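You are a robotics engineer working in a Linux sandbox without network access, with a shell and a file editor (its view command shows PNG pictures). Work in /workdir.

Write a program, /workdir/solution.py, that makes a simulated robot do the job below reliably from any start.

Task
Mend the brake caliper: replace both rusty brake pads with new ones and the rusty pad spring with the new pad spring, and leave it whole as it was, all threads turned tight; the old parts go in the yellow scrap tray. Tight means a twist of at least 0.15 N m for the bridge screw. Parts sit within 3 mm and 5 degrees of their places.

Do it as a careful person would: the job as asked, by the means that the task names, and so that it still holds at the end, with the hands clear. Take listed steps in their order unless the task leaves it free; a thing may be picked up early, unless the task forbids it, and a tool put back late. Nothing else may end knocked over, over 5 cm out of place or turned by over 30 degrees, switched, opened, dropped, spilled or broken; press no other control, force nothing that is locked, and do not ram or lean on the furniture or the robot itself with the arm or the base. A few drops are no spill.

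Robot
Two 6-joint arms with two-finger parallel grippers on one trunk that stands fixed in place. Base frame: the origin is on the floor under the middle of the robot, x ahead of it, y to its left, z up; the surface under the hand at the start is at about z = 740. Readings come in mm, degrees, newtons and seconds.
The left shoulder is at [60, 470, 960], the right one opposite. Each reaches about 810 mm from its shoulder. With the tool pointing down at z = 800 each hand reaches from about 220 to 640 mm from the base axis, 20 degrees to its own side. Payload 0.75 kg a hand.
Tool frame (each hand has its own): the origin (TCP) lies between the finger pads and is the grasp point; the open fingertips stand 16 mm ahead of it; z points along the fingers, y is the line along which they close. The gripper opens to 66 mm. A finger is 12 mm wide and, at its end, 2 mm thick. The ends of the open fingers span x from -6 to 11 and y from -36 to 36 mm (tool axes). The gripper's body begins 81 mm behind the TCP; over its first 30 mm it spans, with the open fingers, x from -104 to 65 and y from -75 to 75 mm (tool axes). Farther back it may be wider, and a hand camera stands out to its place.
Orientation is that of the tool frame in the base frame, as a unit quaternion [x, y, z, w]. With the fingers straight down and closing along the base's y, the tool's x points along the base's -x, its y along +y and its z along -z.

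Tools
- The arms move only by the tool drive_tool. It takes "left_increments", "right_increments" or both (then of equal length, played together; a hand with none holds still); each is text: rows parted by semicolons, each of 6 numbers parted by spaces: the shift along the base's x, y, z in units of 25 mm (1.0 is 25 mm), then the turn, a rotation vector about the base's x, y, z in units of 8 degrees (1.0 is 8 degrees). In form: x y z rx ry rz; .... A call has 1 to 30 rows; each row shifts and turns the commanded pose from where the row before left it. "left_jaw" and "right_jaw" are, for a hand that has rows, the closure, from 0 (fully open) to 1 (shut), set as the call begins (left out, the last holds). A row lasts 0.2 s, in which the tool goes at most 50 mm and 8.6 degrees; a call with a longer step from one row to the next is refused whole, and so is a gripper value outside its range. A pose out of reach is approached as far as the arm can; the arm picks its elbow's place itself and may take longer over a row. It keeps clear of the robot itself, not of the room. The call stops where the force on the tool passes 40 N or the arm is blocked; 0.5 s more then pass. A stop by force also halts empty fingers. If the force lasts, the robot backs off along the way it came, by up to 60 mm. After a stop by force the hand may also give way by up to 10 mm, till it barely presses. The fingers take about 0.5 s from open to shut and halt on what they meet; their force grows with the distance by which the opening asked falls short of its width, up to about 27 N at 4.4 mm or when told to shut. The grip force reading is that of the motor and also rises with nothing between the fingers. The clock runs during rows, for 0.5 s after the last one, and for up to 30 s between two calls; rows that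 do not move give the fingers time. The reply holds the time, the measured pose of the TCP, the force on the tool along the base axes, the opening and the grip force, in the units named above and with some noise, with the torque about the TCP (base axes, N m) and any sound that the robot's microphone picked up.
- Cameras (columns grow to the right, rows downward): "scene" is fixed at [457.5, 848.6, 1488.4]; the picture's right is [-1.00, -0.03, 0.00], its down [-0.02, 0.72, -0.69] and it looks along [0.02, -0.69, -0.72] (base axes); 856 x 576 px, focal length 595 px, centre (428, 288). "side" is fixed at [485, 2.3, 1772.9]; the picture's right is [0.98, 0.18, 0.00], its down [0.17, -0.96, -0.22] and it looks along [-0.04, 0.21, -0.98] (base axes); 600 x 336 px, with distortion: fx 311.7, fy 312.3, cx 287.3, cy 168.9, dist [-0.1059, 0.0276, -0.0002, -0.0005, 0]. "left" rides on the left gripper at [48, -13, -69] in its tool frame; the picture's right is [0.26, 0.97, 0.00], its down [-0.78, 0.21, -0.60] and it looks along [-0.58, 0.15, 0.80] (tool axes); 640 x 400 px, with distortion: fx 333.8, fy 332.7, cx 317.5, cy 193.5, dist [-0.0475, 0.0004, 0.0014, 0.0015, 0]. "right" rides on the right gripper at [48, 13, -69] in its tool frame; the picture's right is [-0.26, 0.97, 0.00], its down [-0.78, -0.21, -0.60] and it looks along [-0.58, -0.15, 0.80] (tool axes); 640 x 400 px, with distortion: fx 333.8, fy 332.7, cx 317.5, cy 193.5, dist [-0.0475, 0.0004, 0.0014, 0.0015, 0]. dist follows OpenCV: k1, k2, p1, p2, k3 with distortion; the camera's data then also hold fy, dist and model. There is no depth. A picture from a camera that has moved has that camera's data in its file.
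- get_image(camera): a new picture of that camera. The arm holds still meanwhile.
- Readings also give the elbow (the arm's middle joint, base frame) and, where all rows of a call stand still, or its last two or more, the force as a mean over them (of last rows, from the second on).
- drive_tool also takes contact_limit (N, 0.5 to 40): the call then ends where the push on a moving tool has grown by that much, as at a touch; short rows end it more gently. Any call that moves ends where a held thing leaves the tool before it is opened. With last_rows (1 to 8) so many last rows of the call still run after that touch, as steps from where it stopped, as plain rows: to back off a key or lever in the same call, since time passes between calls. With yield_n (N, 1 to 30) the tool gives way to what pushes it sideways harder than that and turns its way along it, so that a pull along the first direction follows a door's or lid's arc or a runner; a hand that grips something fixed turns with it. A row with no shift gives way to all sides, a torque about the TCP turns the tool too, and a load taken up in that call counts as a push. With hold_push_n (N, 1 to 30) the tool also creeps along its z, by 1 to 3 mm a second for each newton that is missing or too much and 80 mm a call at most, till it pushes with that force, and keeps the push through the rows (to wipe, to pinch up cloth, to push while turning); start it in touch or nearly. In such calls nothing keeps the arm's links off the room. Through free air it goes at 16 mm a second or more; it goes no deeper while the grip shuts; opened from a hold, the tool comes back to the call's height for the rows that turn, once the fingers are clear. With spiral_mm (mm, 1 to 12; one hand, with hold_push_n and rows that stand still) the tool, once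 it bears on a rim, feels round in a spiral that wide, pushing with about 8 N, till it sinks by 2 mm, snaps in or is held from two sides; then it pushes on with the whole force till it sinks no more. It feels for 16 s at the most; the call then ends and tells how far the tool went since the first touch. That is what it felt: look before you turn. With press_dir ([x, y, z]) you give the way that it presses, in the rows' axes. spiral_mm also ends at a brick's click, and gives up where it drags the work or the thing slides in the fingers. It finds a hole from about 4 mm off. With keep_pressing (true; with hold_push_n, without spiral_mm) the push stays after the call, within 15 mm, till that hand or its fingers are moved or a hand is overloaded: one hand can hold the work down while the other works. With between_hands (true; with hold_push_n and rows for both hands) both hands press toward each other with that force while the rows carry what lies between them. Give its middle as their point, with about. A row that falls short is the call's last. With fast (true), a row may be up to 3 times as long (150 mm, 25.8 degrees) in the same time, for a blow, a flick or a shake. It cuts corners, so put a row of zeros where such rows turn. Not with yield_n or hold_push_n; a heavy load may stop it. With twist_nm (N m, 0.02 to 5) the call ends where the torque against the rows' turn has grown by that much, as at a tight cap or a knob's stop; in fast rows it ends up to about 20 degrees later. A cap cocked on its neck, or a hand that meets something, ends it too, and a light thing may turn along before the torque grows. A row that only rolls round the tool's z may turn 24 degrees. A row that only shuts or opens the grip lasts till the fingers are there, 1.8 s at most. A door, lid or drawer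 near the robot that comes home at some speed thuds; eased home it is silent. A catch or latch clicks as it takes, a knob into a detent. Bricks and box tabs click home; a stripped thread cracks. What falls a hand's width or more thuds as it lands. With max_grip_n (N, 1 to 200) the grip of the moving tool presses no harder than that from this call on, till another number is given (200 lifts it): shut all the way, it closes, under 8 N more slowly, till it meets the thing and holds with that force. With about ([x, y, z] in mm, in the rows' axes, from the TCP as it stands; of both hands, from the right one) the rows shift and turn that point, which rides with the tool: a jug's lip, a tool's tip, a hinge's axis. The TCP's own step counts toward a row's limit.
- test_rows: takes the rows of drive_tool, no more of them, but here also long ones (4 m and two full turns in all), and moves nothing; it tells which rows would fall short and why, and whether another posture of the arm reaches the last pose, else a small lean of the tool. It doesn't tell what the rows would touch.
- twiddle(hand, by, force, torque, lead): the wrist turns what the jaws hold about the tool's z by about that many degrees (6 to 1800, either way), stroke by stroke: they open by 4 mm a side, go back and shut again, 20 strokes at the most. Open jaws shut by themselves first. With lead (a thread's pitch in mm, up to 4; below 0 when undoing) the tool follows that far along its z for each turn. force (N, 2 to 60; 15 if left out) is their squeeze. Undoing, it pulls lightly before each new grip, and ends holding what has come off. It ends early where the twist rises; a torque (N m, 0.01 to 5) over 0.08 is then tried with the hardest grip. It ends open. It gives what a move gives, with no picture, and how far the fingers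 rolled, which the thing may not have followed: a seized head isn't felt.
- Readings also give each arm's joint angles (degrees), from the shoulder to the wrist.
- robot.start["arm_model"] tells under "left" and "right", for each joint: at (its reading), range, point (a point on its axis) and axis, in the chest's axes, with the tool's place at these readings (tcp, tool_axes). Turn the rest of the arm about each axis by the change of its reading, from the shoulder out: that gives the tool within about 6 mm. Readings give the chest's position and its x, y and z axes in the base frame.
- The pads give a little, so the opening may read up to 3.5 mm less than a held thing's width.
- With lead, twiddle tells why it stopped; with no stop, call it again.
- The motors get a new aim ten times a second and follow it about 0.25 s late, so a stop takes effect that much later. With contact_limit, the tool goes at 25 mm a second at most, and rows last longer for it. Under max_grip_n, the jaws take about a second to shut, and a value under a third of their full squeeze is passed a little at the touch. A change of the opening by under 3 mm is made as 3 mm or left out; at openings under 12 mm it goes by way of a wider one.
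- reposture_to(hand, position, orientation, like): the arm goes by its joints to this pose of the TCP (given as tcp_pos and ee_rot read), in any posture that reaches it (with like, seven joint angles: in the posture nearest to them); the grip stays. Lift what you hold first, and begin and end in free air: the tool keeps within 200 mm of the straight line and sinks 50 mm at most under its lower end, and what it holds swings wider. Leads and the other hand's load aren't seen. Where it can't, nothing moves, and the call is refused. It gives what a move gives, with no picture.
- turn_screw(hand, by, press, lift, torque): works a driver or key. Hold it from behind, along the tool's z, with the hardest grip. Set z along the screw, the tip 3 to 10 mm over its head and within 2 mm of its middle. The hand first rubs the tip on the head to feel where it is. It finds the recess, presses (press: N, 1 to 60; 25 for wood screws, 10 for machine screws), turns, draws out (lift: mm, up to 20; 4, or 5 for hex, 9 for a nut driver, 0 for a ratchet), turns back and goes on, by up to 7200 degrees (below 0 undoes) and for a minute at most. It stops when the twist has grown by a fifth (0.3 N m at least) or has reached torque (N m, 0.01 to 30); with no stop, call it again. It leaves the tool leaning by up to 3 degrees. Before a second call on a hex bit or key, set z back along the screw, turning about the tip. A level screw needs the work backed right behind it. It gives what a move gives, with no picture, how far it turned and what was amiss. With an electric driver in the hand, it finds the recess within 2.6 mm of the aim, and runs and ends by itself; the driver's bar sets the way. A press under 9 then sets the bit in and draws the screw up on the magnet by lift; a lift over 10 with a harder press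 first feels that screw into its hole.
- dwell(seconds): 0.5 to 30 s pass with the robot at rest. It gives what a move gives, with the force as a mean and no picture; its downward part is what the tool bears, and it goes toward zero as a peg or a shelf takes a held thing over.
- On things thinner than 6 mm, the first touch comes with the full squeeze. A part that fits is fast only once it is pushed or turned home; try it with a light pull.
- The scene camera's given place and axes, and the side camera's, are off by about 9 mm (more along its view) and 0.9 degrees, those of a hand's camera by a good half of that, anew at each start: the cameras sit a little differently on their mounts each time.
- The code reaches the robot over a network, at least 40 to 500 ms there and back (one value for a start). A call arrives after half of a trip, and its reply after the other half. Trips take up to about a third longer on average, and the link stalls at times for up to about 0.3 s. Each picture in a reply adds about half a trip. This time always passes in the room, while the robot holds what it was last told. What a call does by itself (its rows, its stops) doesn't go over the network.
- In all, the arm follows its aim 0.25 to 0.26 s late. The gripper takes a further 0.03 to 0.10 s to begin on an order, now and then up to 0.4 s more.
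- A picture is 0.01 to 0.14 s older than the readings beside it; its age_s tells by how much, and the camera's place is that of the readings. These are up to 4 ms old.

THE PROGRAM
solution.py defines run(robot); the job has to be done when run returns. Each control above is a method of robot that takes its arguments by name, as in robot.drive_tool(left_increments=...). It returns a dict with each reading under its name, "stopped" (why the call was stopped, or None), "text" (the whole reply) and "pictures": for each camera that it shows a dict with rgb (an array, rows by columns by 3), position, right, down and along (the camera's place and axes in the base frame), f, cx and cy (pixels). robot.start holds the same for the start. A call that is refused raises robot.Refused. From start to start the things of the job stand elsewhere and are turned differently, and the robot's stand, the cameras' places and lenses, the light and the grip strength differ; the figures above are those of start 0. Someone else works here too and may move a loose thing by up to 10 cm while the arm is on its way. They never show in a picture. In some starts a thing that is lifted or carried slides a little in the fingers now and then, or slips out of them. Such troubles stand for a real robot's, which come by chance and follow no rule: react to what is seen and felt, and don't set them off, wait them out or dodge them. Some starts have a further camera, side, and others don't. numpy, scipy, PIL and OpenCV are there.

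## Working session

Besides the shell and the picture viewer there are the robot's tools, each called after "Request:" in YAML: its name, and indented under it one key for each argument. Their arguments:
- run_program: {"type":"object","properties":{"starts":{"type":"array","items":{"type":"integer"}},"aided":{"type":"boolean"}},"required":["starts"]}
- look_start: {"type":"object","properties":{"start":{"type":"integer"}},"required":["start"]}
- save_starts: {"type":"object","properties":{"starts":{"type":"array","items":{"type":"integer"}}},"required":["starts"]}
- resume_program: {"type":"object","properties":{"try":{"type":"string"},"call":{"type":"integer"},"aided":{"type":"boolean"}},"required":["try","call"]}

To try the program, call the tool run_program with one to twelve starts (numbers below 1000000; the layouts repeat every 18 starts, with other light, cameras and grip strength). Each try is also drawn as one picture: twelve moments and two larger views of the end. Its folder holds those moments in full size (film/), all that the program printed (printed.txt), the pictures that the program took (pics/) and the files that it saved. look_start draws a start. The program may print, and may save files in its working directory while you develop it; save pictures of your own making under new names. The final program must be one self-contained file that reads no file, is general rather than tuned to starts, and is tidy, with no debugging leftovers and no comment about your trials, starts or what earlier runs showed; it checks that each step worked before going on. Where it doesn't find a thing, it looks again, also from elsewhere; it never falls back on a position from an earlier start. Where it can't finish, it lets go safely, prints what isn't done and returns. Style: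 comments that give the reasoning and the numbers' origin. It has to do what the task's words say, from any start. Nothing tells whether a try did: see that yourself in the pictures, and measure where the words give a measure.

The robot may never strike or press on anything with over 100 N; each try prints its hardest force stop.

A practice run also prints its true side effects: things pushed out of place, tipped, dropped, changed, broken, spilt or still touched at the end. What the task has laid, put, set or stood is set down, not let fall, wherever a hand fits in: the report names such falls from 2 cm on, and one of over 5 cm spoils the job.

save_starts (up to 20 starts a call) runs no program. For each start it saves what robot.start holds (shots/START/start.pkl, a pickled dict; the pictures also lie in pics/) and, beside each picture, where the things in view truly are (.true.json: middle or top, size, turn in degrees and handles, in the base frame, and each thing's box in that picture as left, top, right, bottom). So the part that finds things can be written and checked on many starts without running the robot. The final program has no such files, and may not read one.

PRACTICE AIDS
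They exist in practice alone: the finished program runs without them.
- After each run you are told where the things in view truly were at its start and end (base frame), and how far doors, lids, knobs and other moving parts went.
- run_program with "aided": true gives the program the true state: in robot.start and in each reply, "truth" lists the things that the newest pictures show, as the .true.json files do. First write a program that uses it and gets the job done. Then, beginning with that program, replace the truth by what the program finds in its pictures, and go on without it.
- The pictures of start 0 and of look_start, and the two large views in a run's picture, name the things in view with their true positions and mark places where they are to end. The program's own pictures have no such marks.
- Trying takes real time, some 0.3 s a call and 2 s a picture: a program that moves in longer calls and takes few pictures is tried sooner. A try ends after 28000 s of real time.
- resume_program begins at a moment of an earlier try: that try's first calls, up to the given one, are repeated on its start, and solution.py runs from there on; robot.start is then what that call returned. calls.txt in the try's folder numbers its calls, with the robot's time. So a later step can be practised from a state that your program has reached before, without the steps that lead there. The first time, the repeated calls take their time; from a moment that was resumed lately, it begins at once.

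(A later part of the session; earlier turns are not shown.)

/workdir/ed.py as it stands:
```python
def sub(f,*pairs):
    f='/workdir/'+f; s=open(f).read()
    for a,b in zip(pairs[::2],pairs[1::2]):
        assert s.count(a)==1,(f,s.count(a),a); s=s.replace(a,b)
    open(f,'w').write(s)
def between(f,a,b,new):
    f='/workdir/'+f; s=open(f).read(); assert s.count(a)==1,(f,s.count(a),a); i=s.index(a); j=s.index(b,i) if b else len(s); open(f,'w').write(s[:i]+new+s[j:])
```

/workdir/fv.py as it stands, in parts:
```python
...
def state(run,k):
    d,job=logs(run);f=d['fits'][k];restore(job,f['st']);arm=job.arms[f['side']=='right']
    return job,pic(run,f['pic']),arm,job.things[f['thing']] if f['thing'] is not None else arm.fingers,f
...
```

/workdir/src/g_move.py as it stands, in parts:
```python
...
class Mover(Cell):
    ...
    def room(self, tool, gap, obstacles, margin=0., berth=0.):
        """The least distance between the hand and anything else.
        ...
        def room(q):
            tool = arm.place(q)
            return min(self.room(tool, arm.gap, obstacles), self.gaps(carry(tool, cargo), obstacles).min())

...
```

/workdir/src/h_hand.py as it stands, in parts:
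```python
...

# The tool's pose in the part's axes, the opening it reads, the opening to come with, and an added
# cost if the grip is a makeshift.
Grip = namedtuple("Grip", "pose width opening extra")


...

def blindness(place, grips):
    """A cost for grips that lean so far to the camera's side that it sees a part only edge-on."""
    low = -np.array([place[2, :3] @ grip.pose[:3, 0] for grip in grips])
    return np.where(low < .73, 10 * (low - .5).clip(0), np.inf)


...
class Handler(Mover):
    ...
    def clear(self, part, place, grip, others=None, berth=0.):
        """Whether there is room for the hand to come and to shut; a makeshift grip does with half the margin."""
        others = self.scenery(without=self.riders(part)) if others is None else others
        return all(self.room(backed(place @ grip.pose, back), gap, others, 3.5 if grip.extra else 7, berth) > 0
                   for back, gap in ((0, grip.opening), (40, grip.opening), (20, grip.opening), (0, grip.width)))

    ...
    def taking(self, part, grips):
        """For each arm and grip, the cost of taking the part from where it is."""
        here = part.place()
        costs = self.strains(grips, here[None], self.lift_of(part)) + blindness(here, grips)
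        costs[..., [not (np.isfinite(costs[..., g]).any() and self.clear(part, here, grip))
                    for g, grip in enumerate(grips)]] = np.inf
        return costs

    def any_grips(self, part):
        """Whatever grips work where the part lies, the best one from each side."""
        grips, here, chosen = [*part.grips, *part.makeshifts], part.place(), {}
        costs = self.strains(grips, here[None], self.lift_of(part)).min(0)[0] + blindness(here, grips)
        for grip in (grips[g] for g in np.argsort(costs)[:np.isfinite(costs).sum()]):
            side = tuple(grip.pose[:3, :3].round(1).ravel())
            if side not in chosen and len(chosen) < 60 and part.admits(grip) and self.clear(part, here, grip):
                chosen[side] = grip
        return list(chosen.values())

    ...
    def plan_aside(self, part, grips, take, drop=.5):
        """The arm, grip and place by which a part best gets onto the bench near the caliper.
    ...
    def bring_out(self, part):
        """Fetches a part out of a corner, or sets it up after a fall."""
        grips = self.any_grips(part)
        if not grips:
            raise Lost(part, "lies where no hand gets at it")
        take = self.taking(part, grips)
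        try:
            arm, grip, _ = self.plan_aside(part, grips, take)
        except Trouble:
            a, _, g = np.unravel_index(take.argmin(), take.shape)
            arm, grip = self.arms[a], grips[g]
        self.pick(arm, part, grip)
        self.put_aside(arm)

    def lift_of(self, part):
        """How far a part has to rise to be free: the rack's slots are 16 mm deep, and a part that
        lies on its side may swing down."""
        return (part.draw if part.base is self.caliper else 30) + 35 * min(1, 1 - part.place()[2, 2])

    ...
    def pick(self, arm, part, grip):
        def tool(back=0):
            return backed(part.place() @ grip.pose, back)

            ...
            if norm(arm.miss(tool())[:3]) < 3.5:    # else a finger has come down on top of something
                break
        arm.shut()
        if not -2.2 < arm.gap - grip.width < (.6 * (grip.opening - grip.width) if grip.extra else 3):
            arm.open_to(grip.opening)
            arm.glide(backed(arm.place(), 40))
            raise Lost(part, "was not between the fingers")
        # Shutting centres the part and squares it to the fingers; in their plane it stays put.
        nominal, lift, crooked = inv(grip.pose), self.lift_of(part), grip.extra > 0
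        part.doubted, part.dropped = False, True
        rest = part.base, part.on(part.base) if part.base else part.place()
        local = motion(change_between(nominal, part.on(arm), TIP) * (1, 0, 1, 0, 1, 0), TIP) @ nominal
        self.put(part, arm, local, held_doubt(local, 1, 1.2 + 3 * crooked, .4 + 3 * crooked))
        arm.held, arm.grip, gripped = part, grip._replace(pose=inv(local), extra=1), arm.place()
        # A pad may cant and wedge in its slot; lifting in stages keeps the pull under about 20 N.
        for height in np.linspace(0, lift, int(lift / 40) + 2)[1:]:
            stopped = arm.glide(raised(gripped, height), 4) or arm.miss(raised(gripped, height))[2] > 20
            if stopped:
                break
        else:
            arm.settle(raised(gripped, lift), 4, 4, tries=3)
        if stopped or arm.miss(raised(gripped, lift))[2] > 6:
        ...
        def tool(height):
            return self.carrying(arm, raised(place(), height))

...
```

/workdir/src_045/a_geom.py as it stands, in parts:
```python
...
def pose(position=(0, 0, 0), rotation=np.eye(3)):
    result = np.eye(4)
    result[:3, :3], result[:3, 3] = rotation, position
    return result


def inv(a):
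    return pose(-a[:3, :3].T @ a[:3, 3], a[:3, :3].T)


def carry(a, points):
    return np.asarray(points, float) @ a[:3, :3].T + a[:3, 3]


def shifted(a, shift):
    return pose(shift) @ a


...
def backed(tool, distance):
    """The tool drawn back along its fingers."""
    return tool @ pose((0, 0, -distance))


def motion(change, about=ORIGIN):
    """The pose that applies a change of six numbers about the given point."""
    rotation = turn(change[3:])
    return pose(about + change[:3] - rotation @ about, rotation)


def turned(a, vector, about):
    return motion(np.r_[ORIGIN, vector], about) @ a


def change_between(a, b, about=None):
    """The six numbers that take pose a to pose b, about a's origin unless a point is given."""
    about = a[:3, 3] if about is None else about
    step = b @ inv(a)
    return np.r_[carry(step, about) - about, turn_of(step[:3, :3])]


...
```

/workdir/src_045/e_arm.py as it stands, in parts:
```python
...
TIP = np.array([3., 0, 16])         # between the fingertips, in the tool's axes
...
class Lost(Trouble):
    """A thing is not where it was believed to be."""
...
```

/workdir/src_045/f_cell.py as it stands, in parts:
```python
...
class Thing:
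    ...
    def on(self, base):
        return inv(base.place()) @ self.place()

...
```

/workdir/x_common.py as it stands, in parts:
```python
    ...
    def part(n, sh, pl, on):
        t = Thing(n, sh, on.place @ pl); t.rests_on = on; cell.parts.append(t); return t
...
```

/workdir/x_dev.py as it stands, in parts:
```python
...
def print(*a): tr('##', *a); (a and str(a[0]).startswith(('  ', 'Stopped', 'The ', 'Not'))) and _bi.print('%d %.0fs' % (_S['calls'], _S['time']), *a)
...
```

```bash
cd /workdir && cat src/e_arm.py src/a_geom.py && cat t_tmp.py t_cover.py
```

```text
# ---------------------------------------------------------------------------------------------
# The arms. Joint angles here: azimuth, upper arm from upright, elbow bend, forearm roll, wrist
# bend, tool roll. All zero is the arm stretched straight up.
# ---------------------------------------------------------------------------------------------

DOWN = np.diag([-1., 1, -1])        # fingers straight down, closing along the base's y
TIP = np.array([3., 0, 16])         # between the fingertips, in the tool's axes
FULL_GAP = 66.
# The ranges of robot.start["arm_model"] in these angles, less a margin for sag. The elbow keeps
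# 17 degrees of bend, since a stretched arm cannot correct its reach.
LOWEST = np.array([-170, -85, 17, -165, 12, -168.])
HIGHEST = np.array([170, 80.3, 160, 165, 121, 168.])
# Half of the band in which each joint's friction holds it still, from reversing small steps.
FRICTION = np.array([.15, .8, .42, .15, .2, .15])
# Where the middle of that band lies, since the arm sags, and by how much this may differ.
SAG, SAG_RANGE = np.array([[0, -.8, -.55, 0, 0, 0], [.3, .9, .8, .4, .5, .4]])
PARKED = np.array([0, -20, 115, 0, 85, 0.])
STILL = "0 0 0 0 0 0"


class Trouble(Exception):
    """A step did not work."""


class Stuck(Trouble):
    """A part does not follow a light pull."""


class Lost(Trouble):
    """A thing is not where it was believed to be."""

    def __init__(self, thing, how):
        super().__init__("the %s %s" % (thing.name, how))
        self.thing = thing


def sweep(start, goal, pace):
    """Joints along the even way from start to goal; a pace of 6 is about 50 mm a row."""
    count = int(abs(goal - start) @ (1.2, 1.2, 1, 1, 1, .8) / pace) + 1
    return [start + (goal - start) * (k + 1) / count for k in range(count)]


def hoisted(q, angle):
    """Raising the upper arm lifts the hand by about 7 mm a degree; the wrist makes up for its tilt."""
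    return np.clip(q + (0, -angle, 0, 0, angle, 0), LOWEST, HIGHEST)


class Arm:
    """One arm: its kinematics, its calibration and moves that land where they are meant to."""

    def __init__(self, robot, side):
        self.robot, self.side = robot, side
        model = robot.start["arm_model"][side]
        points = np.array(model["point"])
        self.shoulder = points[1] + np.round(robot.start["chest position"])
        self.links = [norm(b - a) for a, b in
                      ((points[1], points[3]), (points[3], points[5]), (points[5], model["tcp"]))]
        self.sag, self.held, self.adrift, self.touching, self.rows_played = SAG, None, True, False, 0
        self.base = self.grip = None
        self.joints = self.aim = self.inverse(self.reading(robot.start))
        self.note(robot.start)
        self.mount = inv(self.reading(robot.start)) @ camera_pose(robot.start["pictures"][side])
        # Joint offsets (6), shoulder shift (3), sag of shoulder and elbow (2), camera mount (6),
        # and what is left over near the posture of the last picture (6).
        self.errors, self.seen_at = np.zeros(23), self.joints

    def reading(self, reply):
        return pose(reply[self.side + "_tcp_pos"],
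                    Rotation.from_quat(reply[self.side + "_ee_rot"]).as_matrix())

    def chain(self, q):
        """Elbow, wrist and the tool's pose, as the motors would report them."""
        base = rot_z(q[0])
        upper, fore = base @ rot_y(q[1]), base @ rot_y(q[1] + q[2])
        tool = fore @ rot_z(q[3]) @ rot_y(q[4]) @ rot_z(q[5])
        elbow = self.shoulder + self.links[0] * upper[:, 2]
        wrist = elbow + self.links[1] * fore[:, 2]
        return elbow, wrist, pose(wrist + self.links[2] * tool[:, 2], tool)

    def forward(self, q):
        return self.chain(q)[2]

    def inverse(self, tools):
        """Joints for one or many reported poses, elbow up; beyond reach it comes out straight."""
        upper, fore, hand = self.links
        wrist = tools[..., :3, 3] - hand * tools[..., :3, 2] - self.shoulder
        far = norm(wrist, axis=-1)
        rise, inner, bend = np.arccos(np.clip(
            [wrist[..., 2] / far, (far ** 2 + upper ** 2 - fore ** 2) / (2 * upper * far),
             (far ** 2 - upper ** 2 - fore ** 2) / (2 * upper * fore)], -1, 1))
        azimuth, pitch = np.arctan2(wrist[..., 1], wrist[..., 0]), rise - inner + bend
        ca, sa, cp, sp = np.cos(azimuth), np.sin(azimuth), np.cos(pitch), np.sin(pitch)
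        forearm = np.array([[ca * cp, sa * cp, -sp], [-sa, ca, 0 * ca], [ca * sp, sa * sp, cp]])
        m = np.einsum("ij...,...jk->ik...", forearm, tools[..., :3, :3])
        return np.degrees(np.stack([azimuth, rise - inner, bend, np.arctan2(m[1, 2], m[0, 2]),
                                    np.arccos(np.clip(m[2, 2], -1, 1)), np.arctan2(m[2, 1], -m[2, 0])], -1))

    def rough_joints(self, tools):
        return self.inverse(shifted(tools, -self.errors[6:9])) - self.errors[:6]

    def strain(self, tools):
        """How ill poses suit the arm: its aim scatters as it stretches and as the hand leans."""
        q = self.rough_joints(tools)
        lean = np.degrees(np.arccos(np.clip(-tools[..., 2, 2], -1, 1)))
        spare = np.minimum(q - LOWEST, HIGHEST - q).min(-1)
        cost = (np.clip(50 - q[..., 2], 0, None) / 11) ** 2 + (lean / 22) ** 2 + (q[..., 5] / 200) ** 2
        return np.where((spare > 3) & (lean < 68), cost + np.clip(7 - spare, 0, None) ** 2 / 4, np.inf)

    def nearness(self, q):
        return np.exp(-.5 * np.sum(((q - self.seen_at) / (15, 15, 25, 25, 25, 80)) ** 2))

    def place(self, q=None):
        """The true pose of the tool at these joint readings."""
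        q, errors = self.joints if q is None else q, self.errors
        bent = q + errors[:6]
        bent[1:3] += errors[9:11] * (np.sin(np.radians([q[1], q[1] + q[2]])) - (.75, 1))
        tool = shifted(self.forward(bent), errors[6:9])
        return motion(errors[17:] * self.nearness(q), tool[:3, 3]) @ tool

    def camera(self, tool=None):
        return (self.place() if tool is None else tool) @ motion(self.errors[11:17], TIP) @ self.mount

    def joints_for(self, tool):
        """The readings at which the tool truly has this pose; None if the arm cannot take it."""
        q = self.rough_joints(tool)
        for _ in range(2):
            q = self.inverse(tool @ inv(self.place(q)) @ self.forward(q))
        return q if np.all((q >= LOWEST) & (q <= HIGHEST)) else None

    def note(self, reply):
        self.reply = reply
        self.gap = reply[self.side + "_finger_gap"]
        self.joints = self.inverse(self.reading(reply))

    def anchor(self):
        """Rows are steps from the robot's own command; this sets that command to a known pose.

        A stop moves the command, and over many rows it creeps by some millimetres."""
        aim, self.rows_played = self.forward(self.aim), 0
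        try:
            self.note(self.robot.reposture_to(
                hand=self.side, position=aim[:3, 3].tolist(), like=self.reply[self.side + "_joint angles"],
                orientation=Rotation.from_matrix(aim[:3, :3]).as_quat().tolist()))
            self.adrift = bool(self.reply["stopped"])
        except self.robot.Refused:
            self.adrift = True

    def drive(self, aims, jaw=None, rest=0):
        """Plays joint aims, one a row. Returns the reason if the robot stopped the call."""
        if self.adrift or (self.rows_played > 36 and not self.touching):
            self.anchor()
        poses, rows = [self.forward(q) for q in (self.aim, *aims)], []
        for a, b in zip(poses, poses[1:]):
            row = change_between(a, b) / (25, 25, 25, 8, 8, 8)
            parts = int(max(norm(row[:3]) / 1.95, norm(row[3:]) / 1.07)) + 1
            rows += [" ".join("%.6f" % x for x in row / parts)] * parts
        rows += [STILL] * rest
        self.rows_played += len(rows)
        options = {} if jaw is None else {self.side + "_jaw": float(np.clip(jaw, 0, 1))}
        for first in range(0, len(rows), 30):
            options[self.side + "_increments"] = ";".join(rows[first:first + 30])
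            try:
                reply = self.robot.drive_tool(**options)
            except self.robot.Refused as refusal:
                self.adrift = True
                raise Trouble("a move was refused: %s" % refusal) from refusal
            self.note(reply)
            stopped = reply["stopped"] or ("out of reach" in reply["text"] and "out of reach")
            if stopped:
                self.aim = self.joints + self.sag
                self.anchor()
                if self.held and "left the tool" in stopped:
                    raise Lost(self.held, "slipped out of the fingers")
                return stopped
        if len(aims):
            self.aim = aims[-1]

    def follow(self, path, touching=False, rest=0):
        """Moves the joints along a path, the aims leading each joint by its sag and friction."""
        lead, band = self.aim - self.joints, 1.3 * FRICTION
        if not (self.touching or self.adrift):
            self.sag = np.clip(self.sag, lead - band, lead + band).clip(SAG - SAG_RANGE, SAG + SAG_RANGE)
        aims, slack, last = [], np.clip(lead - self.sag, -band, band), self.joints
        for q in path:
            step = q - last
            wanted = np.sign(step) * np.maximum(FRICTION, np.sign(step) * slack)
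            slack = slack + (wanted - slack) * np.clip(abs(step) / .08, 0, 1)
            aims.append(q + self.sag + slack)
            last = q
        self.touching = touching
        return self.drive(aims, rest=rest)

    def path_through(self, poses):
        path = [self.joints_for(tool) for tool in poses]
        if any(q is None for q in path):
            raise Trouble("the %s arm cannot reach %s" % (self.side, poses[-1][:3, 3].round()))
        return path

    def glide(self, target, pace=8., touching=False):
        """Goes straight to a pose, in rows of `pace` mm and at most half as many degrees."""
        start = self.place()
        change = change_between(start, target)
        count = int(max(norm(change[:3]), 2 * norm(change[3:])) / pace) + 1
        poses = [motion(change * (k + 1) / count, start[:3, 3]) @ start for k in range(count)]
        return self.follow(self.path_through(poses), touching)

    def miss(self, target, point=TIP):
        """How far a point of the tool is from where the target pose puts it, and the turn left."""
        tool = self.place()
        return change_between(tool, target, carry(tool, point))

    def settle(self, target, sideways=1., upright=1.5, point=TIP, tries=6):
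        """Nudges the tool in free air until it is at the pose; friction leaves it short at first."""
        for _ in range(tries):
            miss, tool = self.miss(target, point), self.place()
            if norm(miss[:2]) < sideways and abs(miss[2]) < upright and norm(miss[3:]) < 1.2:
                return True
            miss[3:] *= norm(miss[3:]) > 1
            if self.glide(motion(miss, carry(tool, point)) @ tool, 10):
                break
        return False

    def approach(self, target, pace, sideways, upright, tries=6):
        """Glides to a pose and settles there. Returns whether nothing was in the way."""
        if not self.glide(target, pace):
            self.settle(target, sideways, upright, tries=tries)
        return norm(self.miss(target)[:3]) < 7

    def lower(self, target, enough=1.5, point=TIP, presses=(1, 4, 7)):
        """Sinks to a pose against light contact, and tells how far above it the tool stays.

        The arm gives about 2 mm for each newton, so aiming 7 mm too deep is still a light push."""
        for press in presses:
            self.glide(raised(target, -press), 3, touching=True)
            high = -self.miss(target, point)[2]
            if high < enough:
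                break
        return high

    def rise(self, height):
        """Goes straight up by so much; where it cannot, the upper arm lifts the hand in an arc."""
        target = raised(self.place(), height)
        if height > 5 and self.joints_for(target) is not None:
            self.glide(target)
        elif height > 5:
            self.follow(sweep(self.joints, hoisted(self.joints, height / 7), 2))

    def open_to(self, gap):
        self.drive([], jaw=1 - gap / FULL_GAP, rest=2)

    def shut(self):
        self.drive([], jaw=1, rest=4)
from collections import namedtuple
from functools import lru_cache
from itertools import islice

import cv2
import numpy as np
from scipy import ndimage
from scipy.spatial import ConvexHull, KDTree
from scipy.spatial.transform import Rotation

norm = np.linalg.norm
EX, EY, EZ = np.eye(3)
ORIGIN = np.zeros(3)


# ---------------------------------------------------------------------------------------------
# Poses. A pose is a 4 x 4 matrix in mm. A small change of a pose is six numbers: a shift in mm
# and a rotation vector in degrees, both along the base axes, turning about a named point.
# ---------------------------------------------------------------------------------------------

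def turn(vector):
    return Rotation.from_rotvec(vector, degrees=True).as_matrix()


def turn_of(matrix):
    return Rotation.from_matrix(matrix).as_rotvec(degrees=True)


def rot_x(angle):
    c, s = np.cos(np.radians(angle)), np.sin(np.radians(angle))
    return np.array([[1., 0, 0], [0, c, -s], [0, s, c]])


def rot_y(angle):
    c, s = np.cos(np.radians(angle)), np.sin(np.radians(angle))
    return np.array([[c, 0, s], [0, 1., 0], [-s, 0, c]])


def rot_z(angle):
    c, s = np.cos(np.radians(angle)), np.sin(np.radians(angle))
    return np.array([[c, -s, 0], [s, c, 0], [0, 0, 1.]])


def pose(position=(0, 0, 0), rotation=np.eye(3)):
    result = np.eye(4)
    result[:3, :3], result[:3, 3] = rotation, position
    return result


def inv(a):
    return pose(-a[:3, :3].T @ a[:3, 3], a[:3, :3].T)


def carry(a, points):
    return np.asarray(points, float) @ a[:3, :3].T + a[:3, 3]


def shifted(a, shift):
    return pose(shift) @ a


def raised(a, height):
    return shifted(a, EZ * height)


def backed(tool, distance):
    """The tool drawn back along its fingers."""
    return tool @ pose((0, 0, -distance))


def motion(change, about=ORIGIN):
    """The pose that applies a change of six numbers about the given point."""
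    rotation = turn(change[3:])
    return pose(about + change[:3] - rotation @ about, rotation)


def turned(a, vector, about):
    return motion(np.r_[ORIGIN, vector], about) @ a


def change_between(a, b, about=None):
    """The six numbers that take pose a to pose b, about a's origin unless a point is given."""
    about = a[:3, 3] if about is None else about
    step = b @ inv(a)
    return np.r_[carry(step, about) - about, turn_of(step[:3, :3])]


def unit(vector):
    return vector / norm(vector, axis=-1, keepdims=True)


def angle_between(a, b):
    return np.degrees(np.arccos(np.clip(unit(a) @ unit(b), -1, 1)))


def yaw_of(a):
    return np.degrees(np.arctan2(a[1, 0], a[0, 0]))


def wrapped(angle, period=360):
    return (angle + period / 2) % period - period / 2


def spread(mm, degrees):
    """Covariance of a change, from standard deviations (one number, or one for each axis)."""
    return np.diag(np.r_[np.ones(3) * mm, np.ones(3) * degrees] ** 2)


def lever(offset):
    """Maps a change about one point to the same change about a point lying `offset` from it."""
    result = np.eye(6)
    result[:3, 3:] = np.radians(np.cross(offset, np.eye(3)))
    return result

from fv import *
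job,p,arm,thing,f=state('051_start112',90);part=job.old_spring;here=part.place()
grips=[*part.grips,*part.makeshifts]
s=job.strains(grips,here[None],job.lift_of(part)).min(0)[0];b=blindness(here,grips)
print(len(grips),np.isfinite(s).sum(),np.isfinite(s+b).sum(),job.lift_of(part),here)
n=0
for g in np.argsort(s+b)[:np.isfinite(s+b).sum()]:
    G_=grips[g];t=here@G_.pose
    if not part.admits(G_): continue
    rooms=[job.room(backed(t,k),gap,job.scenery(without=[part]),3.5) for k,gap in ((0,G_.opening),(40,G_.opening),(0,G_.width))]
    free=job.room(t,G_.opening,[],3.5)
    n+=1
    if n<25: print('%.1f %.1f'%(s[g],b[g]),G_.width,'z',t[:3,2],'tip',carry(t,TIP)[2].round(1),np.array(rooms),'%.1f'%free)
print(n)
# how often a fallen part near the caliper offers no grip, under various relaxations
from fv import *
rng=np.random.default_rng(int(sys.argv[1]))
def feasible(job,part,grips,margin):
    here=part.place();others=job.scenery(without=[part])
    costs=job.strains(grips,here[None],job.lift_of(part)).min(0)[0]+blindness(here,grips)
    for g in np.argsort(costs)[:np.isfinite(costs).sum()]:
        G_=grips[g];t=here@G_.pose
        if all(job.room(backed(t,k),gap,others,margin)>0 for k,gap in ((0,G_.opening),(40,G_.opening),(20,G_.opening),(0,G_.width))) and part.admits(G_): return True
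    return False
def variants(part,grips,here):
    up=here[2,:3];out=[]
    ok=[g for g in grips if (here@g.pose)[2,2]<-.5]
    for g in ok:
        tip=carry(g.pose,TIP);side=unit(np.cross(up,g.pose[:3,1]))
        for skew,slant in ((20,0),(-20,0),(0,12),(0,-12),(20,12),(20,-12),(-20,12),(-20,-12)):
            p=turned(turned(g.pose,side*slant,tip),up*skew,tip);p=shifted(p,up*.4*g.opening*abs(np.sin(np.radians(slant))))
            out.append(g._replace(pose=p,opening=g.opening+4*(skew!=0)))
    return out
res=[]
for run in sys.argv[2:]:
    d,job=logs(run)
    for n in range(30):
        restore(job,pickle.load(open('runs/%s/ck04.pkl'%run,'rb'))['st'])
        kind=rng.integers(4);part=job.old_spring if kind<2 else job.old_pads[0]
        rest=[part.flats[0],part.flats[-1],part.flats[1],part.flats[-1]][kind]
        job.put(part,None,None,SURE);others=job.scenery()
        while True:
            xy=job.caliper.place()[:2,3]+rng.normal(0,1,2)*(75,120);P=pose((*xy,0),rot_z(rng.uniform(0,360)))@rest
            pts=carry(P,part.shape.spots);job.floor=0;g=job.gaps(pts,others).min();job.floor=BENCH
            if 1<g<45: break
        job.put(part,None,P,SURE);grips=[*part.grips,*part.makeshifts]
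        r=[feasible(job,part,grips,3.5)]
        for f in (lambda:feasible(job,part,grips,0),lambda:feasible(job,part,grips,-3)): r.append(r[-1] or f())
        V=None if r[0] else variants(part,grips,P)
        r.append(r[0] or feasible(job,part,V,3.5));r.append(r[-1] or r[1] or feasible(job,part,V,0));r.append(r[-1] or r[2] or feasible(job,part,V,-3))
        res.append([kind,*r])
        if not r[-1]: print(run,kind,(xy-job.caliper.place()[:2,3]).round(),round(yaw_of(P@inv(rest))),'gap %.0f'%g)
res=np.array(res,float)
for k in range(4): print(k,(res[:,0]==k).sum(),res[res[:,0]==k,1:].mean(0))
```

```bash
cd /workdir && cat x_dev.py x_slip.py fv.py wv.py bd.sh
```

```text
# ---- development harness ----
import pickle as _pk, time as _tm, traceback as _tb, builtins as _bi
np.set_printoptions(precision=1, suppress=True, linewidth=250)
RESUME = None
STOP_AFTER = None
LIMIT = 4500
_T = open('trace.txt', 'w', buffering=1)
_S = dict(calls=0, time=0., truth=None, pics=0, job=None, origin=None, depth=0)
def tr(*a): _bi.print('%4d %5.0f' % (_S['calls'], _S['time']), *a, file=_T)
def print(*a): tr('##', *a); (a and str(a[0]).startswith(('  ', 'Stopped', 'The ', 'Not'))) and _bi.print('%d %.0fs' % (_S['calls'], _S['time']), *a)
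class _Spy:
    def __init__(s, robot): s._r, s.start, s.Refused = robot, robot.start, robot.Refused
    def __getattr__(s, name):
        f = getattr(s._r, name)
        def g(**k):
            _S['calls'] += 1
            if _S['time'] > LIMIT: raise RuntimeError('harness time limit')
            try: r = f(**k)
            except s.Refused as e: tr('REFUSED', name, e); raise
            _S['time'] = r.get('time', _S['time'])
            if name == 'get_image':
                _S['pics'] += 1; t = r.get('truth'); _S['truth'] = t['things'] if isinstance(t, dict) else t; _S['data'] = r['pictures'][k['camera']]
            else:
                extra = [l for l in r['text'].split('\n') if not l.startswith(('chest', 'left_', 'right_', 'time', 'left ', 'right '))]
                if r.get('stopped') or 'out of reach' in r['text'] or 'sound' in r['text'] or 'hear' in r['text']: tr('REPLY', name, r.get('stopped'), '|', ' '.join(extra)[:200])
            return r
        return g
_NAMES = {'new pad': ('new brake pad', 0), 'rusty pad': ('rusty brake pad', 0), 'new spring': ('new pad spring', 6.3), 'rusty spring': ('rusty pad spring', 6.3),
          'bridge': ('pad bridge', 8), 'first screw': ('bridge screw', -8.5), 'second screw': ('bridge screw', -8.5), 'scrap tray': ('yellow scrap tray', 20)}
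def _rel(thing):
    job = _S['job']; P = thing.place()
    if job.caliper.known():
        C = job.caliper.place(); C = C @ pose(rotation=rot_z(180 * (C[0, 0] < 0))); P = inv(C) @ P
    return P
def _vs(thing):
    if thing.name not in _NAMES or not thing.known(): return ''
    n, dz = _NAMES[thing.name]; P = _rel(thing); c = carry(P, (0, 0, dz)); s = 'at %s yaw %.0f tilt %.0f' % (c, yaw_of(P), angle_between(P[:3, 2], EZ))
    ts = [t for t in _S['truth'] or [] if t['name'] == n]
    if ts and _S['origin'] is not None:
        t = min(ts, key=lambda t: norm(t['centre'] - _S['origin'] - c))
        s += ' ERR %s yaw %.0f tilt %s' % (c - (t['centre'] - _S['origin']), wrapped(yaw_of(P) - t['yaw'] - 90, 180), t.get('tilt'))
    return s
_fits = []
_fit = fit
def fit(*a, **k): r = _fit(*a, **k); _S['fit'] = r; return r
def _wrap(cls, name, before=None, after=None):
    f = getattr(cls, name)
    def g(self, *a, **k):
        if before: before(self, *a, **k)
        r = f(self, *a, **k)
        if after: after(r, self, *a, **k)
        return r
    setattr(cls, name, g)
def _state(job):
    ref = lambda b: None if b is None else ('arm', job.arms.index(b)) if b in job.arms else ('thing', job.things.index(b))
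    plain = lambda o, skip: {k: v for k, v in vars(o).items() if k not in skip and isinstance(v, (int, float, str, bool, np.ndarray, np.generic, type(None)))}
    return dict(state=job.state.copy(), doubt=job.doubt.copy(), things=[(ref(t.base), plain(t, ('errors', 'base', 'span', 'paint'))) for t in job.things],
                arms=[(ref(a.held), plain(a, ('errors', 'held', 'span'))) for a in job.arms], busy=ref(job.busy), job=plain(job, ('state', 'doubt', 'busy')), casts=job.casts)
def _restore(job, st):
    de = lambda r: None if r is None else (job.arms if r[0] == 'arm' else job.things)[r[1]]
    job.state[:] = st['state']; job.doubt[:] = st['doubt']; job.busy = de(st['busy']); vars(job).update(st['job']); job.casts = st['casts']
    for t, (b, v) in zip(job.things, st['things']): vars(t).update(v); t.base = de(b)
    for a, (h, v) in zip(job.arms, st['arms']): vars(a).update(v); a.held = de(h)
def _b_learn(self, picture, arm, thing, along=(), **k): _S['pre'] = _state(self); _S['was'] = inv(arm.camera()) @ thing.place()
def _a_learn(ok, self, picture, arm, thing, along=(), **k):
    f = _S['fit']; now = inv(arm.camera()) @ thing.place(); d = change_between(np.eye(4), inv(_S['was']) @ now, thing.shape.middle)
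    tr('  learn#%d p%d' % (len(_fits), _S['pics']), arm.side[0], thing.name, 'ok' if ok else 'NO', '%d/%.2f' % (f.count, f.share), 'd %.1f/%.1f' % (norm(d[:3]), norm(d[3:])), _vs(thing))
    st = _S['pre']; st['doubt'] = st['doubt'].astype(np.float32)
    _fits.append(dict(pic=_S['pics'], call=_S['calls'], side=arm.side, thing=self.things.index(thing) if thing in self.things else None, along=[self.things.index(x) for x in along], k=k, st=st, ok=ok, truth=_S['truth']))
_wrap(Cell, 'learn', _b_learn, _a_learn)
_pics = {}
def _a_pic(p, self, camera): _pics[_S['pics']] = dict(_S['data'], rgb=cv2.imencode('.jpg', np.asarray(_S['data']['rgb'], np.uint8), [1, 97, cv2.IMWRITE_JPEG_SAMPLING_FACTOR, cv2.IMWRITE_JPEG_SAMPLING_FACTOR_444])[1], camera=camera)
_wrap(Cell, 'picture', None, _a_pic)
_drv = []
_wrap(Arm, 'drive', lambda self, aims, *a, **k: _S.update(d0=(self.joints.copy(), self.aim.copy())), lambda r, self, aims, *a, **k: _drv.append(dict(
    side=self.side, call=_S['calls'], t=_S['time'], q0=_S['d0'][0], aim0=_S['d0'][1], aims=np.array(aims), q=self.joints.copy(), aim=self.aim.copy(), sag=self.sag.copy(), touching=self.touching,
    held=bool(self.held), stop=r, k=k, M=self.reply[self.side + '_moment'], F=self.reply[self.side + '_wrist_force'], gap=self.gap)))
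_wrap(Arm, 'settle', lambda self, *a, **k: _S.update(c0=_S['calls']), lambda r, self, target, s=0, u=0, point=TIP, **k: tr('  settle', r, _S['calls'] - _S['c0'], self.miss(target, point)))
_wrap(Arm, 'lower', None, lambda r, self, target, e=0, point=TIP, *a, **k: tr('  lower %.1f' % r, self.miss(target, point)))
_wrap(Arm, 'shut', None, lambda r, self: tr('  shut %.1f force %.0f' % (self.gap, self.reply[self.side + '_gripper_force'])))
_wrap(Handler, 'pick', lambda self, arm, part, g: tr('pick', part.name, arm.side, 'w', g.width, 'x%.1f' % g.extra, 'lean %.0f' % angle_between((part.place() @ g.pose)[:3, 2], -EZ), arm.rough_joints(part.place() @ g.pose).round(), _vs(part)))
_wrap(Handler, 'set_down', lambda self, arm, base, local: tr('set_down', base and base.name, local[:3, 3], '%.0f' % yaw_of(local)))
_wrap(Handler, 'release', lambda self, arm, base, local, d: tr('release', _vs(arm.held), 'lead', (arm.aim - arm.joints - arm.sag)))
_wrap(Mover, 'find', lambda self, thing, *a, **k: tr('find', thing.name), lambda r, self, thing, *a, **k: tr('found', r, r and thing.place()[:3, 3], r and round(yaw_of(thing.place()))))
_wit = []
_wrap(Mover, 'witnesses', None, lambda r, self, point: _wit.append(dict(pics=list(range(_S['pics'] - len(r) + 1, _S['pics'] + 1)), cams=[w.camera for w in r], st=_state(self), truth=_S['truth'], point=point)))
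_wrap(Mover, 'whereabouts', lambda self, part, near: tr('whereabouts', part.name, near), lambda r, self, part, near: (_wit[-1].update(thing=self.things.index(part), found=r), tr(' wit#%d' % (len(_wit) - 1), *['%s up %s' % (p[:3, 3], p[2, :3]) for p in r])))
_wrap(Job, 'locate', None, lambda r, self, part: tr('located', r, part.base and part.base.name, r and part.place()[2, :3], _vs(part)))
_wrap(Handler, 'plan_aside', None, lambda r, self, part, *a: tr('aside', r[0].side, 'rel', r[1].pose[:3, 2], 'tip', carry(r[1].pose, TIP), 'w', r[1].width, 'to', r[2][:3, 3], 'up', r[2][2, :3], 'lean %.0f' % angle_between((r[2] @ r[1].pose)[:3, 2], -EZ)))
_wrap(Handler, 'refit', lambda self, p, arm: _S.update(was0=arm.held.on(arm)), lambda r, self, p, arm: tr('  refit', change_between(_S['was0'], arm.held.on(arm), TIP), 'gap %.1f' % arm.gap))
_wrap(Spinner, '__init__', None, lambda r, self, *a: tr('spinner', self.arm.side, self.lean, self.low, self.high))
_wrap(Spinner, 'let_go', lambda self, held: tr(' stroke', 'ok' if held else 'MISS', 'gap %.1f' % self.arm.gap, 'flats', self.flats, 'rise %.1f' % self.rise()))
_wrap(Spinner, 'lifts_out', None, lambda r, self: tr(' lifts', r))
_wrap(Spinner, 'force_on', None, lambda r, self, a: tr(' twist %.2f' % r))
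_job_init, _steps, _attempt, _run = Job.__init__, Job.steps, Job.attempt, run
def _init(self, robot):
    _job_init(self, robot); _S['job'] = self
    if RESUME:
        ck = _pk.load(open(RESUME, 'rb')); _restore(self, ck['st']); _S.update(calls=ck['calls'], origin=ck['origin'], first=ck['step'], album=ck['album'])
        self.album = [(np.unpackbits(g).reshape(400, 640) > 0, Lens(dict(l, rgb=np.zeros((400, 640)))), c) for g, l, c in ck['album']]
        r = robot.dwell(seconds=.5)
        for a in self.arms: a.note(r)
Job.__init__ = _init
def _my_steps(self):
    st = _steps(self); _S['names'] = [n for n, _ in st]; _S['k'] = _S.get('first', 0)
    return st[_S['k']:STOP_AFTER]
Job.steps = _my_steps
def _my_attempt(self, step):
    alb = [(np.packbits(g), dict(f=l.focal[0], fy=l.focal[1], cx=l.centre[0], cy=l.centre[1], dist=l.dist), c) for g, l, c in self.album]
    _pk.dump(dict(st=_state(self), calls=_S['calls'], origin=_S['origin'], step=_S['k'], album=alb), open('ck%02d.pkl' % _S['k'], 'wb'))
    tr('CHECKPOINT', _S['k']); _S['k'] += 1
    return _attempt(self, step)
Job.attempt = _my_attempt
def run(robot):
    spy = _Spy(robot); t0 = _tm.time()
    global RESUME
    if isinstance(RESUME, list):
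        r = robot.dwell(seconds=.5); here = np.r_[r['left_tcp_pos'], r['right_tcp_pos']]
        def off(p):
            st = _pk.load(open(p, 'rb'))['st']; s0 = _pk.load(open(p.rsplit('/', 1)[0] + '/start.pkl', 'rb'))
            class R: start = s0
            return norm(here - np.concatenate([Arm(R, side).forward(v['joints'])[:3, 3] for side, (_, v) in zip(('left', 'right'), st['arms'])]))
        RESUME = min(RESUME, key=off); _bi.print('resume', RESUME[14:], '%.1f' % off(RESUME))
    if RESUME: spy.start = _pk.load(open(RESUME.rsplit('/', 1)[0] + '/start.pkl', 'rb'))
    else:
        t = robot.start.get('truth'); t = t['things'] if isinstance(t, dict) else t
        b = [x for x in t or [] if x['name'] == 'pad bridge']
        if b: _S['origin'] = np.array([*b[0]['centre'][:2], 740.])
    _pk.dump(dict(spy.start), open('start.pkl', 'wb'))
    try: _run(spy)
    except Exception: e = _tb.format_exc(); tr(e); _bi.print(e[-700:])
    finally:
        _pk.dump(dict(fits=_fits, pics=_pics, drv=_drv, wit=_wit), open('fits.pkl', 'wb'))
        _bi.print('calls %d pics %d sim %.0fs real %.0fs cpu %.0fs' % (_S['calls'], _S['pics'], _S['time'], _tm.time() - t0, _tm.process_time()))
_wrap(Job, 'sort_out', None, lambda r, self, f, things, *a: tr('sorted', *['%s %.0f' % (t.name, yaw_of(t.place())) for t in things]))


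# ---- practice only: lets parts go at random points of a carry, to exercise the recovery ----
_rng = np.random.default_rng(); _drive0 = Arm.drive; SLIPS = dict(rate=.3, bridge=0., most=5)
def _slippy(self, aims, jaw=None, rest=0):
    if self.held and len(aims) and _S.get('fuse') is not None and not self.touching:
        way = np.cumsum(norm(np.diff([self.forward(q)[:3, 3] for q in (self.aim, *aims)], axis=0), axis=1))
        if way[-1] > _S['fuse']:
            k = np.searchsorted(way, _S['fuse']); _S['fuse'] = None; SLIPS['most'] -= 1
            _drive0(self, aims[:k + 1]); tr('INJECT', _vs(self.held)); _drive0(self, [], jaw=1 - (self.gap + 9) / 66, rest=4)
            raise Lost(self.held, 'let go')
        _S['fuse'] -= way[-1]
    return _drive0(self, aims, jaw, rest)
Arm.drive = _slippy
def _arm_fuse(self, arm, part, grip):
    on = SLIPS['most'] > 0 and _rng.random() < SLIPS['bridge' if part is self.bridge else 'rate']
    _S['fuse'] = (_rng.uniform(15, 70) if _rng.random() < .45 else _rng.uniform(70, 450)) if on else None
_wrap(Handler, 'pick', _arm_fuse)
# offline replay of logged fits:  fv.py run:fit run:fit ...  -> v/fv.png
from dev import *
import cv2
G=Job.__init__.__globals__
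_runs={}
def logs(run):
    if run not in _runs:
        _runs.clear()
        d=pickle.load(open('runs/%s/fits.pkl'%run,'rb'));st=pickle.load(open('runs/%s/start.pkl'%run,'rb'))
        class R: start=st
        _runs[run]=d,Job(R)
    return _runs[run]
def restore(job,st):
    de=lambda r:None if r is None else (job.arms if r[0]=='arm' else job.things)[r[1]]
    job.state[:]=st['state'];job.doubt[:]=st['doubt'];job.busy=de(st['busy']);vars(job).update(st['job'])
    for t,(b,v) in zip(job.things,st['things']): vars(t).update({k:x for k,x in v.items() if k!='paint'});t.base=de(b)
    for a,(h,v) in zip(job.arms,st['arms']): vars(a).update(v);a.held=de(h)
def pic(run,n):
    d,job=logs(run);p=d['pics'][n];return Picture(dict(p,rgb=cv2.imdecode(p['rgb'],1)),job.casts[p['camera']])
def state(run,k):
    d,job=logs(run);f=d['fits'][k];restore(job,f['st']);arm=job.arms[f['side']=='right']
    return job,pic(run,f['pic']),arm,job.things[f['thing']] if f['thing'] is not None else arm.fingers,f
def tile(job,p,arm,thing,size=330,paint=None):
    px=p.pixels(carry(inv(arm.camera())@thing.place(),thing.shape.corners));lo,hi=px.min(0),px.max(0);w=min(400,max(hi-lo)+40);c=np.clip((lo+hi)/2,w/2,p.size-w/2)
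    s=size/w;crop=(*(c-w/2),w,w);im=overlay(p,arm.camera(),[(thing.shape,thing.place())],job.scenery(arm,[thing]),s,crop);out=[cv2.resize(im,(size,size))]
    if paint is not None:
        x,y,w,_=map(int,crop);out.append(cv2.resize(cv2.cvtColor(np.uint8(255*p.paint[paint][y:y+w,x:x+w]),cv2.COLOR_GRAY2BGR),(size,size)))
    return np.vstack(out)
if __name__=='__main__':
    ims=[]
    for a in sys.argv[1:]:
        run,k=a.split(':');job,p,arm,thing,f=state(run,int(k));ims.append(tile(job,p,arm,thing,paint=thing.paint))
    cv2.imwrite('v/fv.png',np.hstack(ims))
# wv.py run:wit ... : replays a search for a fallen part -> v/wv.png
from fv import *
def witnesses(run,k):
    d,job=logs(run);w=d['wit'][k];restore(job,w['st']);part=job.things[w.get('thing',0)];part.last=w['point'];job.floor=BENCH
    ws=[]
    for n,cam in zip(w['pics'],w['cams']):
        arm=job.arms[d['pics'][n]['camera']=='right'];arm.fingers.shape=finger_shape(round(arm.gap,1));tool=cam@inv(arm.camera(np.eye(4)))
        ws.append(Witness(pic(run,n),cam,[STAND,*job.scenery(),(arm.fingers.shape,tool)]))
    return job,part,ws,w
def crop(w,c,size=260,half=75):
    px=w.picture.pixels(carry(inv(w.camera),c));x,y=np.int32(np.clip(px,half,w.picture.size-half))-half;return (x,y,2*half,2*half)
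if __name__=='__main__':
    rows=[]
    for a in sys.argv[1:]:
        run,k=a.split(':');job,part,ws,w=witnesses(run,int(k));job.witnesses=lambda p:ws;t0=time.time()
        found=job.whereabouts(part,part.last);name={'new pad':'new brake pad','new spring':'new pad spring','rusty pad':'rusty brake pad','rusty spring':'rusty pad spring','bridge':'pad bridge'}[part.name]
        ts=[t for t in w['truth'] or [] if t['name']==name];t=min(ts,key=lambda t:norm(np.array(t['centre'][:2])-w['point'][:2])) if ts else None
        print(a,'%.0fs'%(time.time()-t0),'true',t and (t['centre'],t.get('tilt')),'clusters',clusters(ws,part.paint,part.last,lambda p:job.gaps(p,job.scenery()))[:3].round().tolist(),'found',[(carry(p,part.shape.middle).round().tolist(),p[2,:3].round(2).tolist()) for p in found])
        c=carry(found[0],part.shape.middle) if found else [*clusters(ws,part.paint,part.last,lambda p:job.gaps(p,job.scenery())),w['point']][0];row=[]
        for x in ws:
            cr=crop(x,c);s=220/150
            row.append(cv2.resize(overlay(x.picture,x.camera,[(part.shape,found[0] if found else pose((0,0,0)))],x.others,s,cr),(220,220)))
        if '-g' in os.environ.get('O',''):
          for x in ws:
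            a,b,c_,d=crop(x,c);g=x.gain[:,b:b+d,a:a+c_];row.append(cv2.resize(np.uint8(np.dstack([g[part.paint],g[DIM],g[part.paint]*0]).clip(0,1)*255),(220,220)))
        rows.append(np.hstack(row))
    W=max(r.shape[1] for r in rows);rows=[np.pad(r,((0,0),(0,W-r.shape[1]),(0,0))) for r in rows]
    if W<700 and len(rows)>1: rows+=[rows[0]*0]*(len(rows)%2);rows=[np.hstack(rows[i:i+2]) for i in range(0,len(rows),2)]
    cv2.imwrite('v/wv.png',np.vstack(rows))
#!/bin/sh
# bd.sh ["run/ckNN run/ckNN ..."|-] [STOP_AFTER]
cd /workdir; cat src/*.py x_dev.py $X > solution.py
if [ -n "$1" ] && [ "$1" != "-" ]; then echo "RESUME = ['/workdir/runs/%s.pkl' % p for p in '$1'.split()]" >> solution.py
  for p in $1; do k=$(echo $p | sed 's/.*ck0*//'); echo $p $(grep "CHECKPOINT ${k:-0}\$" runs/${p%/*}/trace.txt | awk '{print $1}'); done; fi
[ -n "$2" ] && echo "STOP_AFTER = $2" >> solution.py
python3 -c "import ast;ast.parse(open('solution.py').read())"
```

```bash
cd /workdir && ls runs | tr '\n' ' ' | cut -c1-2500; echo; for r in runs/*; do if [ -f $r/trace.txt ] && ! grep -q INJECT $r/trace.txt; then grep -h "slipped" $r/trace.txt | grep '##' | sed "s|^|${r#runs/} |"; fi; done | awk '{$2="";print}' | cut -c1-90
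```

```text
032_start15 032_start7 039_start0 039_start11 039_start19 039_start2 039_start21 039_start31 039_start34 039_start35 044_start18 044_start20 044_start22 044_start23 044_start25 044_start27 044_start30 044_start33 044_start37 044_start52 045_start36 045_start38 045_start40 045_start41 045_start45 045_start51 045_start55 045_start61 046_start100 046_start101 046_start102 046_start103 046_start104 046_start105 046_start106 046_start107 046_start108 046_start109 046_start110 046_start111 047_start110 048_start100 049_start110 050_start110 051_start112 051_start113 051_start114 051_start115 051_start116 051_start117 051_start118 051_start119 051_start120 051_start121 051_start122 051_start123 

032_start15  1232 ## the new pad slipped out of the fingers; trying again
032_start15  1408 ## the new spring slipped out of the fingers; trying again
032_start15  1547 ## the new spring slipped out of the fingers; trying again
039_start19  1295 ## the new spring slipped out of the fingers; trying again
039_start2  1006 ## the rusty pad slipped out of the fingers; trying again
044_start18  911 ## the rusty pad slipped out of the fingers; trying again
044_start18  1299 ## the rusty pad slipped out of the fingers; trying again
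044_start18  1508 ## the rusty pad slipped out of the fingers; trying again
044_start18  1904 ## the rusty pad slipped out of the fingers; trying again
044_start22  1156 ## the rusty pad slipped out of the fingers; trying again
044_start23  1387 ## the new pad slipped out of the fingers; trying again
046_start100  1585 ## the bridge slipped out of the fingers; trying again
046_start101  893 ## the rusty spring slipped out of the fingers; trying again
046_start103  870 ## the rusty spring slipped out of the fingers; trying again
046_start107  1072 ## the new pad slipped out of the fingers; trying again
046_start107  1507 ## the bridge slipped out of the fingers; trying again
046_start108  928 ## the rusty pad slipped out of the fingers; trying again
046_start111  1069 ## the rusty pad slipped out of the fingers; trying again
051_start112  1064 ## the rusty spring slipped out of the fingers; trying again
051_start114  1096 ## the new pad slipped out of the fingers; trying again
051_start116  961 ## the rusty pad slipped out of the fingers; trying again
051_start116  1151 ## the new pad slipped out of the fingers; trying again
051_start116  1214 ## the new pad slipped out of the fingers; trying again
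051_start116  1947 ## the bridge slipped out of the fingers; trying again
051_start119  947 ## the rusty spring slipped out of the fingers; trying again
051_start120  1126 ## the new pad slipped out of the fingers; trying again
051_start122  1395 ## the new spring slipped out of the fingers; trying again
051_start122  1694 ## the new spring slipped out of the fingers; trying again
```

```bash
cd /workdir && cat ed.py && python3 - <<'E'
from ed import *
sub('src/h_hand.py','''# The tool's pose in the part's axes, the opening it reads, the opening to come with, and an added
# cost if the grip is a makeshift.
Grip = namedtuple("Grip", "pose width opening extra")
''','''# The tool's pose in the part's axes, the opening it reads, the opening to come with, an added
# cost if the grip is a makeshift, and how much of the hand's usual margin it gives up.
Grip = namedtuple("Grip", "pose width opening extra slack", defaults=[0])
''',
'''def blindness(place, grips):''','''def askew(grips, up):
    """Those of the grips that come from above, also turned about the vertical and slanted to one finger's side."""
    varied = []
    for grip in grips:
        if grip.pose[:3, 2] @ up < -.5 and abs(grip.pose[:3, 1]).max() > .999:
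            tips, side = carry(grip.pose, TIP), np.cross(up, grip.pose[:3, 1])
            varied += [Grip(shifted(turned(turned(grip.pose, side * slant, tips), up * skew, tips),
                                    up * .4 * grip.opening * np.radians(abs(slant))),
                            grip.width, grip.opening + abs(skew) / 5, grip.extra + 1 + abs(skew) / 10 + abs(slant) / 4)
                       for skew in (0, -20, 20) for slant in (0, -12, 12)]
    return varied


def squared(tool):
    """A tool's pose in a part's axes once the fingers have shut and turned the part square to them."""
    closing = tool[:3, 1]
    axis = np.sign(closing) * (abs(closing) == abs(closing).max())
    return turned(tool, np.degrees(np.arcsin(np.cross(closing, axis))), carry(tool, TIP))


def blindness(place, grips):''',
'''        return all(self.room(backed(place @ grip.pose, back), gap, others, 3.5 if grip.extra else 7, berth) > 0
''','''        margin = (3.5 if grip.extra else 7) - grip.slack
        return all(self.room(backed(place @ grip.pose, back), gap, others, margin, berth) > 0
''',
'''    def any_grips(self, part):
        """Whatever grips work where the part lies, the best one from each side."""
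        grips, here, chosen = [*part.grips, *part.makeshifts], part.place(), {}
''','''    def any_grips(self, part, grips=None):
        """Whatever grips work where the part lies, the best one from each side."""
        grips, here, chosen = grips or [*part.grips, *part.makeshifts], part.place(), {}
''',
'''        grips = self.any_grips(part)
        if not grips:
            raise Lost(part, "lies where no hand gets at it")
''','''        grips = self.any_grips(part)
        varied = [] if grips else askew([*part.grips, *part.makeshifts], part.place()[2, :3])
        # In a tight corner the hand gives up its margin, and at last brushes past: the arm yields to 1 N.
        for slack in (0, 3.5, 6.5):
            grips = grips or self.any_grips(part, [grip._replace(slack=slack) for grip in varied])
        if not grips:
            raise Lost(part, "lies where no hand gets at it")
''',
'''        nominal, lift, crooked = inv(grip.pose), self.lift_of(part), grip.extra > 0
''','''        lift, crooked = self.lift_of(part), grip.extra > 0
''',
'''        local = motion(change_between(nominal, part.on(arm), TIP) * (1, 0, 1, 0, 1, 0), TIP) @ nominal
''','''        slid = change_between(inv(grip.pose), part.on(arm), TIP) * (1, 0, 1, 0, 1, 0)
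        local = motion(slid, TIP) @ inv(squared(grip.pose))
''',
'''grip._replace(pose=inv(local), extra=1), arm.place()''','''grip._replace(pose=inv(local), extra=1, slack=0), arm.place()''')
E
cat > t_tmp.py <<'E'
from fv import *
job,p,arm,thing,f=state('051_start112',90);part=job.old_spring;here=part.place()
t=time.time();v=askew([*part.grips,*part.makeshifts],here[2,:3]);print(len(v),time.time()-t)
for slack in (0,3.5,6.5):
    g=job.any_grips(part,[x._replace(slack=slack) for x in v]);print(slack,len(g),time.time()-t)
    if g:
        take=job.taking(part,g)
        try:
            a,grip,place=job.plan_aside(part,g,take);print(a.side,grip.width,grip.extra,(here@grip.pose)[:3,:3],place)
        except Trouble as e: print(e)
        print(time.time()-t)
E
cat dev.py | head -20; ./build.sh; python3 t_tmp.py
```

```text
def sub(f,*pairs):
    f='/workdir/'+f; s=open(f).read()
    for a,b in zip(pairs[::2],pairs[1::2]):
        assert s.count(a)==1,(f,s.count(a),a); s=s.replace(a,b)
    open(f,'w').write(s)
def between(f,a,b,new):
    f='/workdir/'+f; s=open(f).read(); assert s.count(a)==1,(f,s.count(a),a); i=s.index(a); j=s.index(b,i) if b else len(s); open(f,'w').write(s[:i]+new+s[j:])
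import glob,pickle,json,os,sys,time
import numpy as np
np.set_printoptions(precision=2,suppress=True,linewidth=200)
def load(names=None):
    g={}
    for f in sorted(glob.glob('/workdir/src/*.py')):
        if names is None or os.path.basename(f)[0] in names: exec(compile(open(f).read(),f,'exec'),g)
    return g
globals().update({k:v for k,v in load().items() if not k.startswith('__')})
from mont import mont
from zoom import zoom
def overlay(pic,cam,things,others=(),s=2,crop=None,gamma=.8,):
    im=(255*(pic.rgb[...,::-1]/255.)**gamma).astype(np.uint8)
    im=cv2.resize(im,None,fx=s,fy=s,interpolation=cv2.INTER_CUBIC)
    l=Outline(pic,cam,things,others,most=1000)
    if len(l.points):
        o,w=l.edges(4); ok=((abs(o)<1.2)&(w>.2)).any(1)
        for p,k in zip(l.pixels,ok): cv2.circle(im,tuple(np.int32(((p+.5)*s-.5)*16)),14,(0,255,0) if k else (255,0,255),-1,cv2.LINE_AA,4)
    if crop: x,y,w,h=[int(c*s) for c in crop]; im=im[y:y+h,x:x+w]
    return im
7056 0.39823102951049805
0 24 3.539379835128784
left 37.3 6.0 [[ 0.43 -0.9   0.01]
 [-0.9  -0.43 -0.  ]
 [ 0.   -0.01 -1.  ]] [[ -0.94  -0.34  -0.   320.  ]
 [ -0.34   0.94   0.    25.  ]
 [  0.     0.    -1.   752.6 ]
 [  0.     0.     0.     1.  ]]
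4.614997386932373
3.5 43 7.014880657196045
left 37.3 4.0 [[-0.71  0.7   0.01]
 [ 0.7   0.71  0.  ]
 [-0.    0.01 -1.  ]] [[  0.94   0.34   0.   345.  ]
 [  0.34  -0.94  -0.   -25.  ]
 [  0.     0.    -1.   752.6 ]
 [  0.     0.     0.     1.  ]]
8.330886363983154
6.5 57 10.507526397705078
left 37.3 3.0 [[-0.67  0.7   0.25]
 [ 0.66  0.71 -0.24]
 [-0.35  0.01 -0.94]] [[  0.94   0.34   0.   345.  ]
 [  0.34  -0.94  -0.   -25.  ]
 [  0.     0.    -1.   752.6 ]
 [  0.     0.     0.     1.  ]]
12.821775674819946
```

```bash
cd /workdir && python3 - <<'E'
from ed import *
between('src/h_hand.py','def askew(grips, up):','def squared(tool):','''def askew(grips, up):
    """The grips that come from above; square ones also turned about the vertical and slanted to one side."""
    varied = []
    for grip in (each for each in grips if each.pose[:3, 2] @ up < -.5):
        tips, side = carry(grip.pose, TIP), np.cross(up, grip.pose[:3, 1])
        varied += [grip] if abs(grip.pose[:3, 1]).max() < .999 else [
            Grip(shifted(turned(turned(grip.pose, side * slant, tips), up * skew, tips),
                         up * .4 * grip.opening * np.radians(abs(slant))),
                 grip.width, grip.opening + abs(skew) / 5, grip.extra + 1 + abs(skew) / 10 + abs(slant) / 4)
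            for skew in (0, -20, 20) for slant in (0, -12, 12)]
    return varied


''')
E
./bd.sh 051_start112/ck04 5
```

```text
051_start112/ck04 458
```

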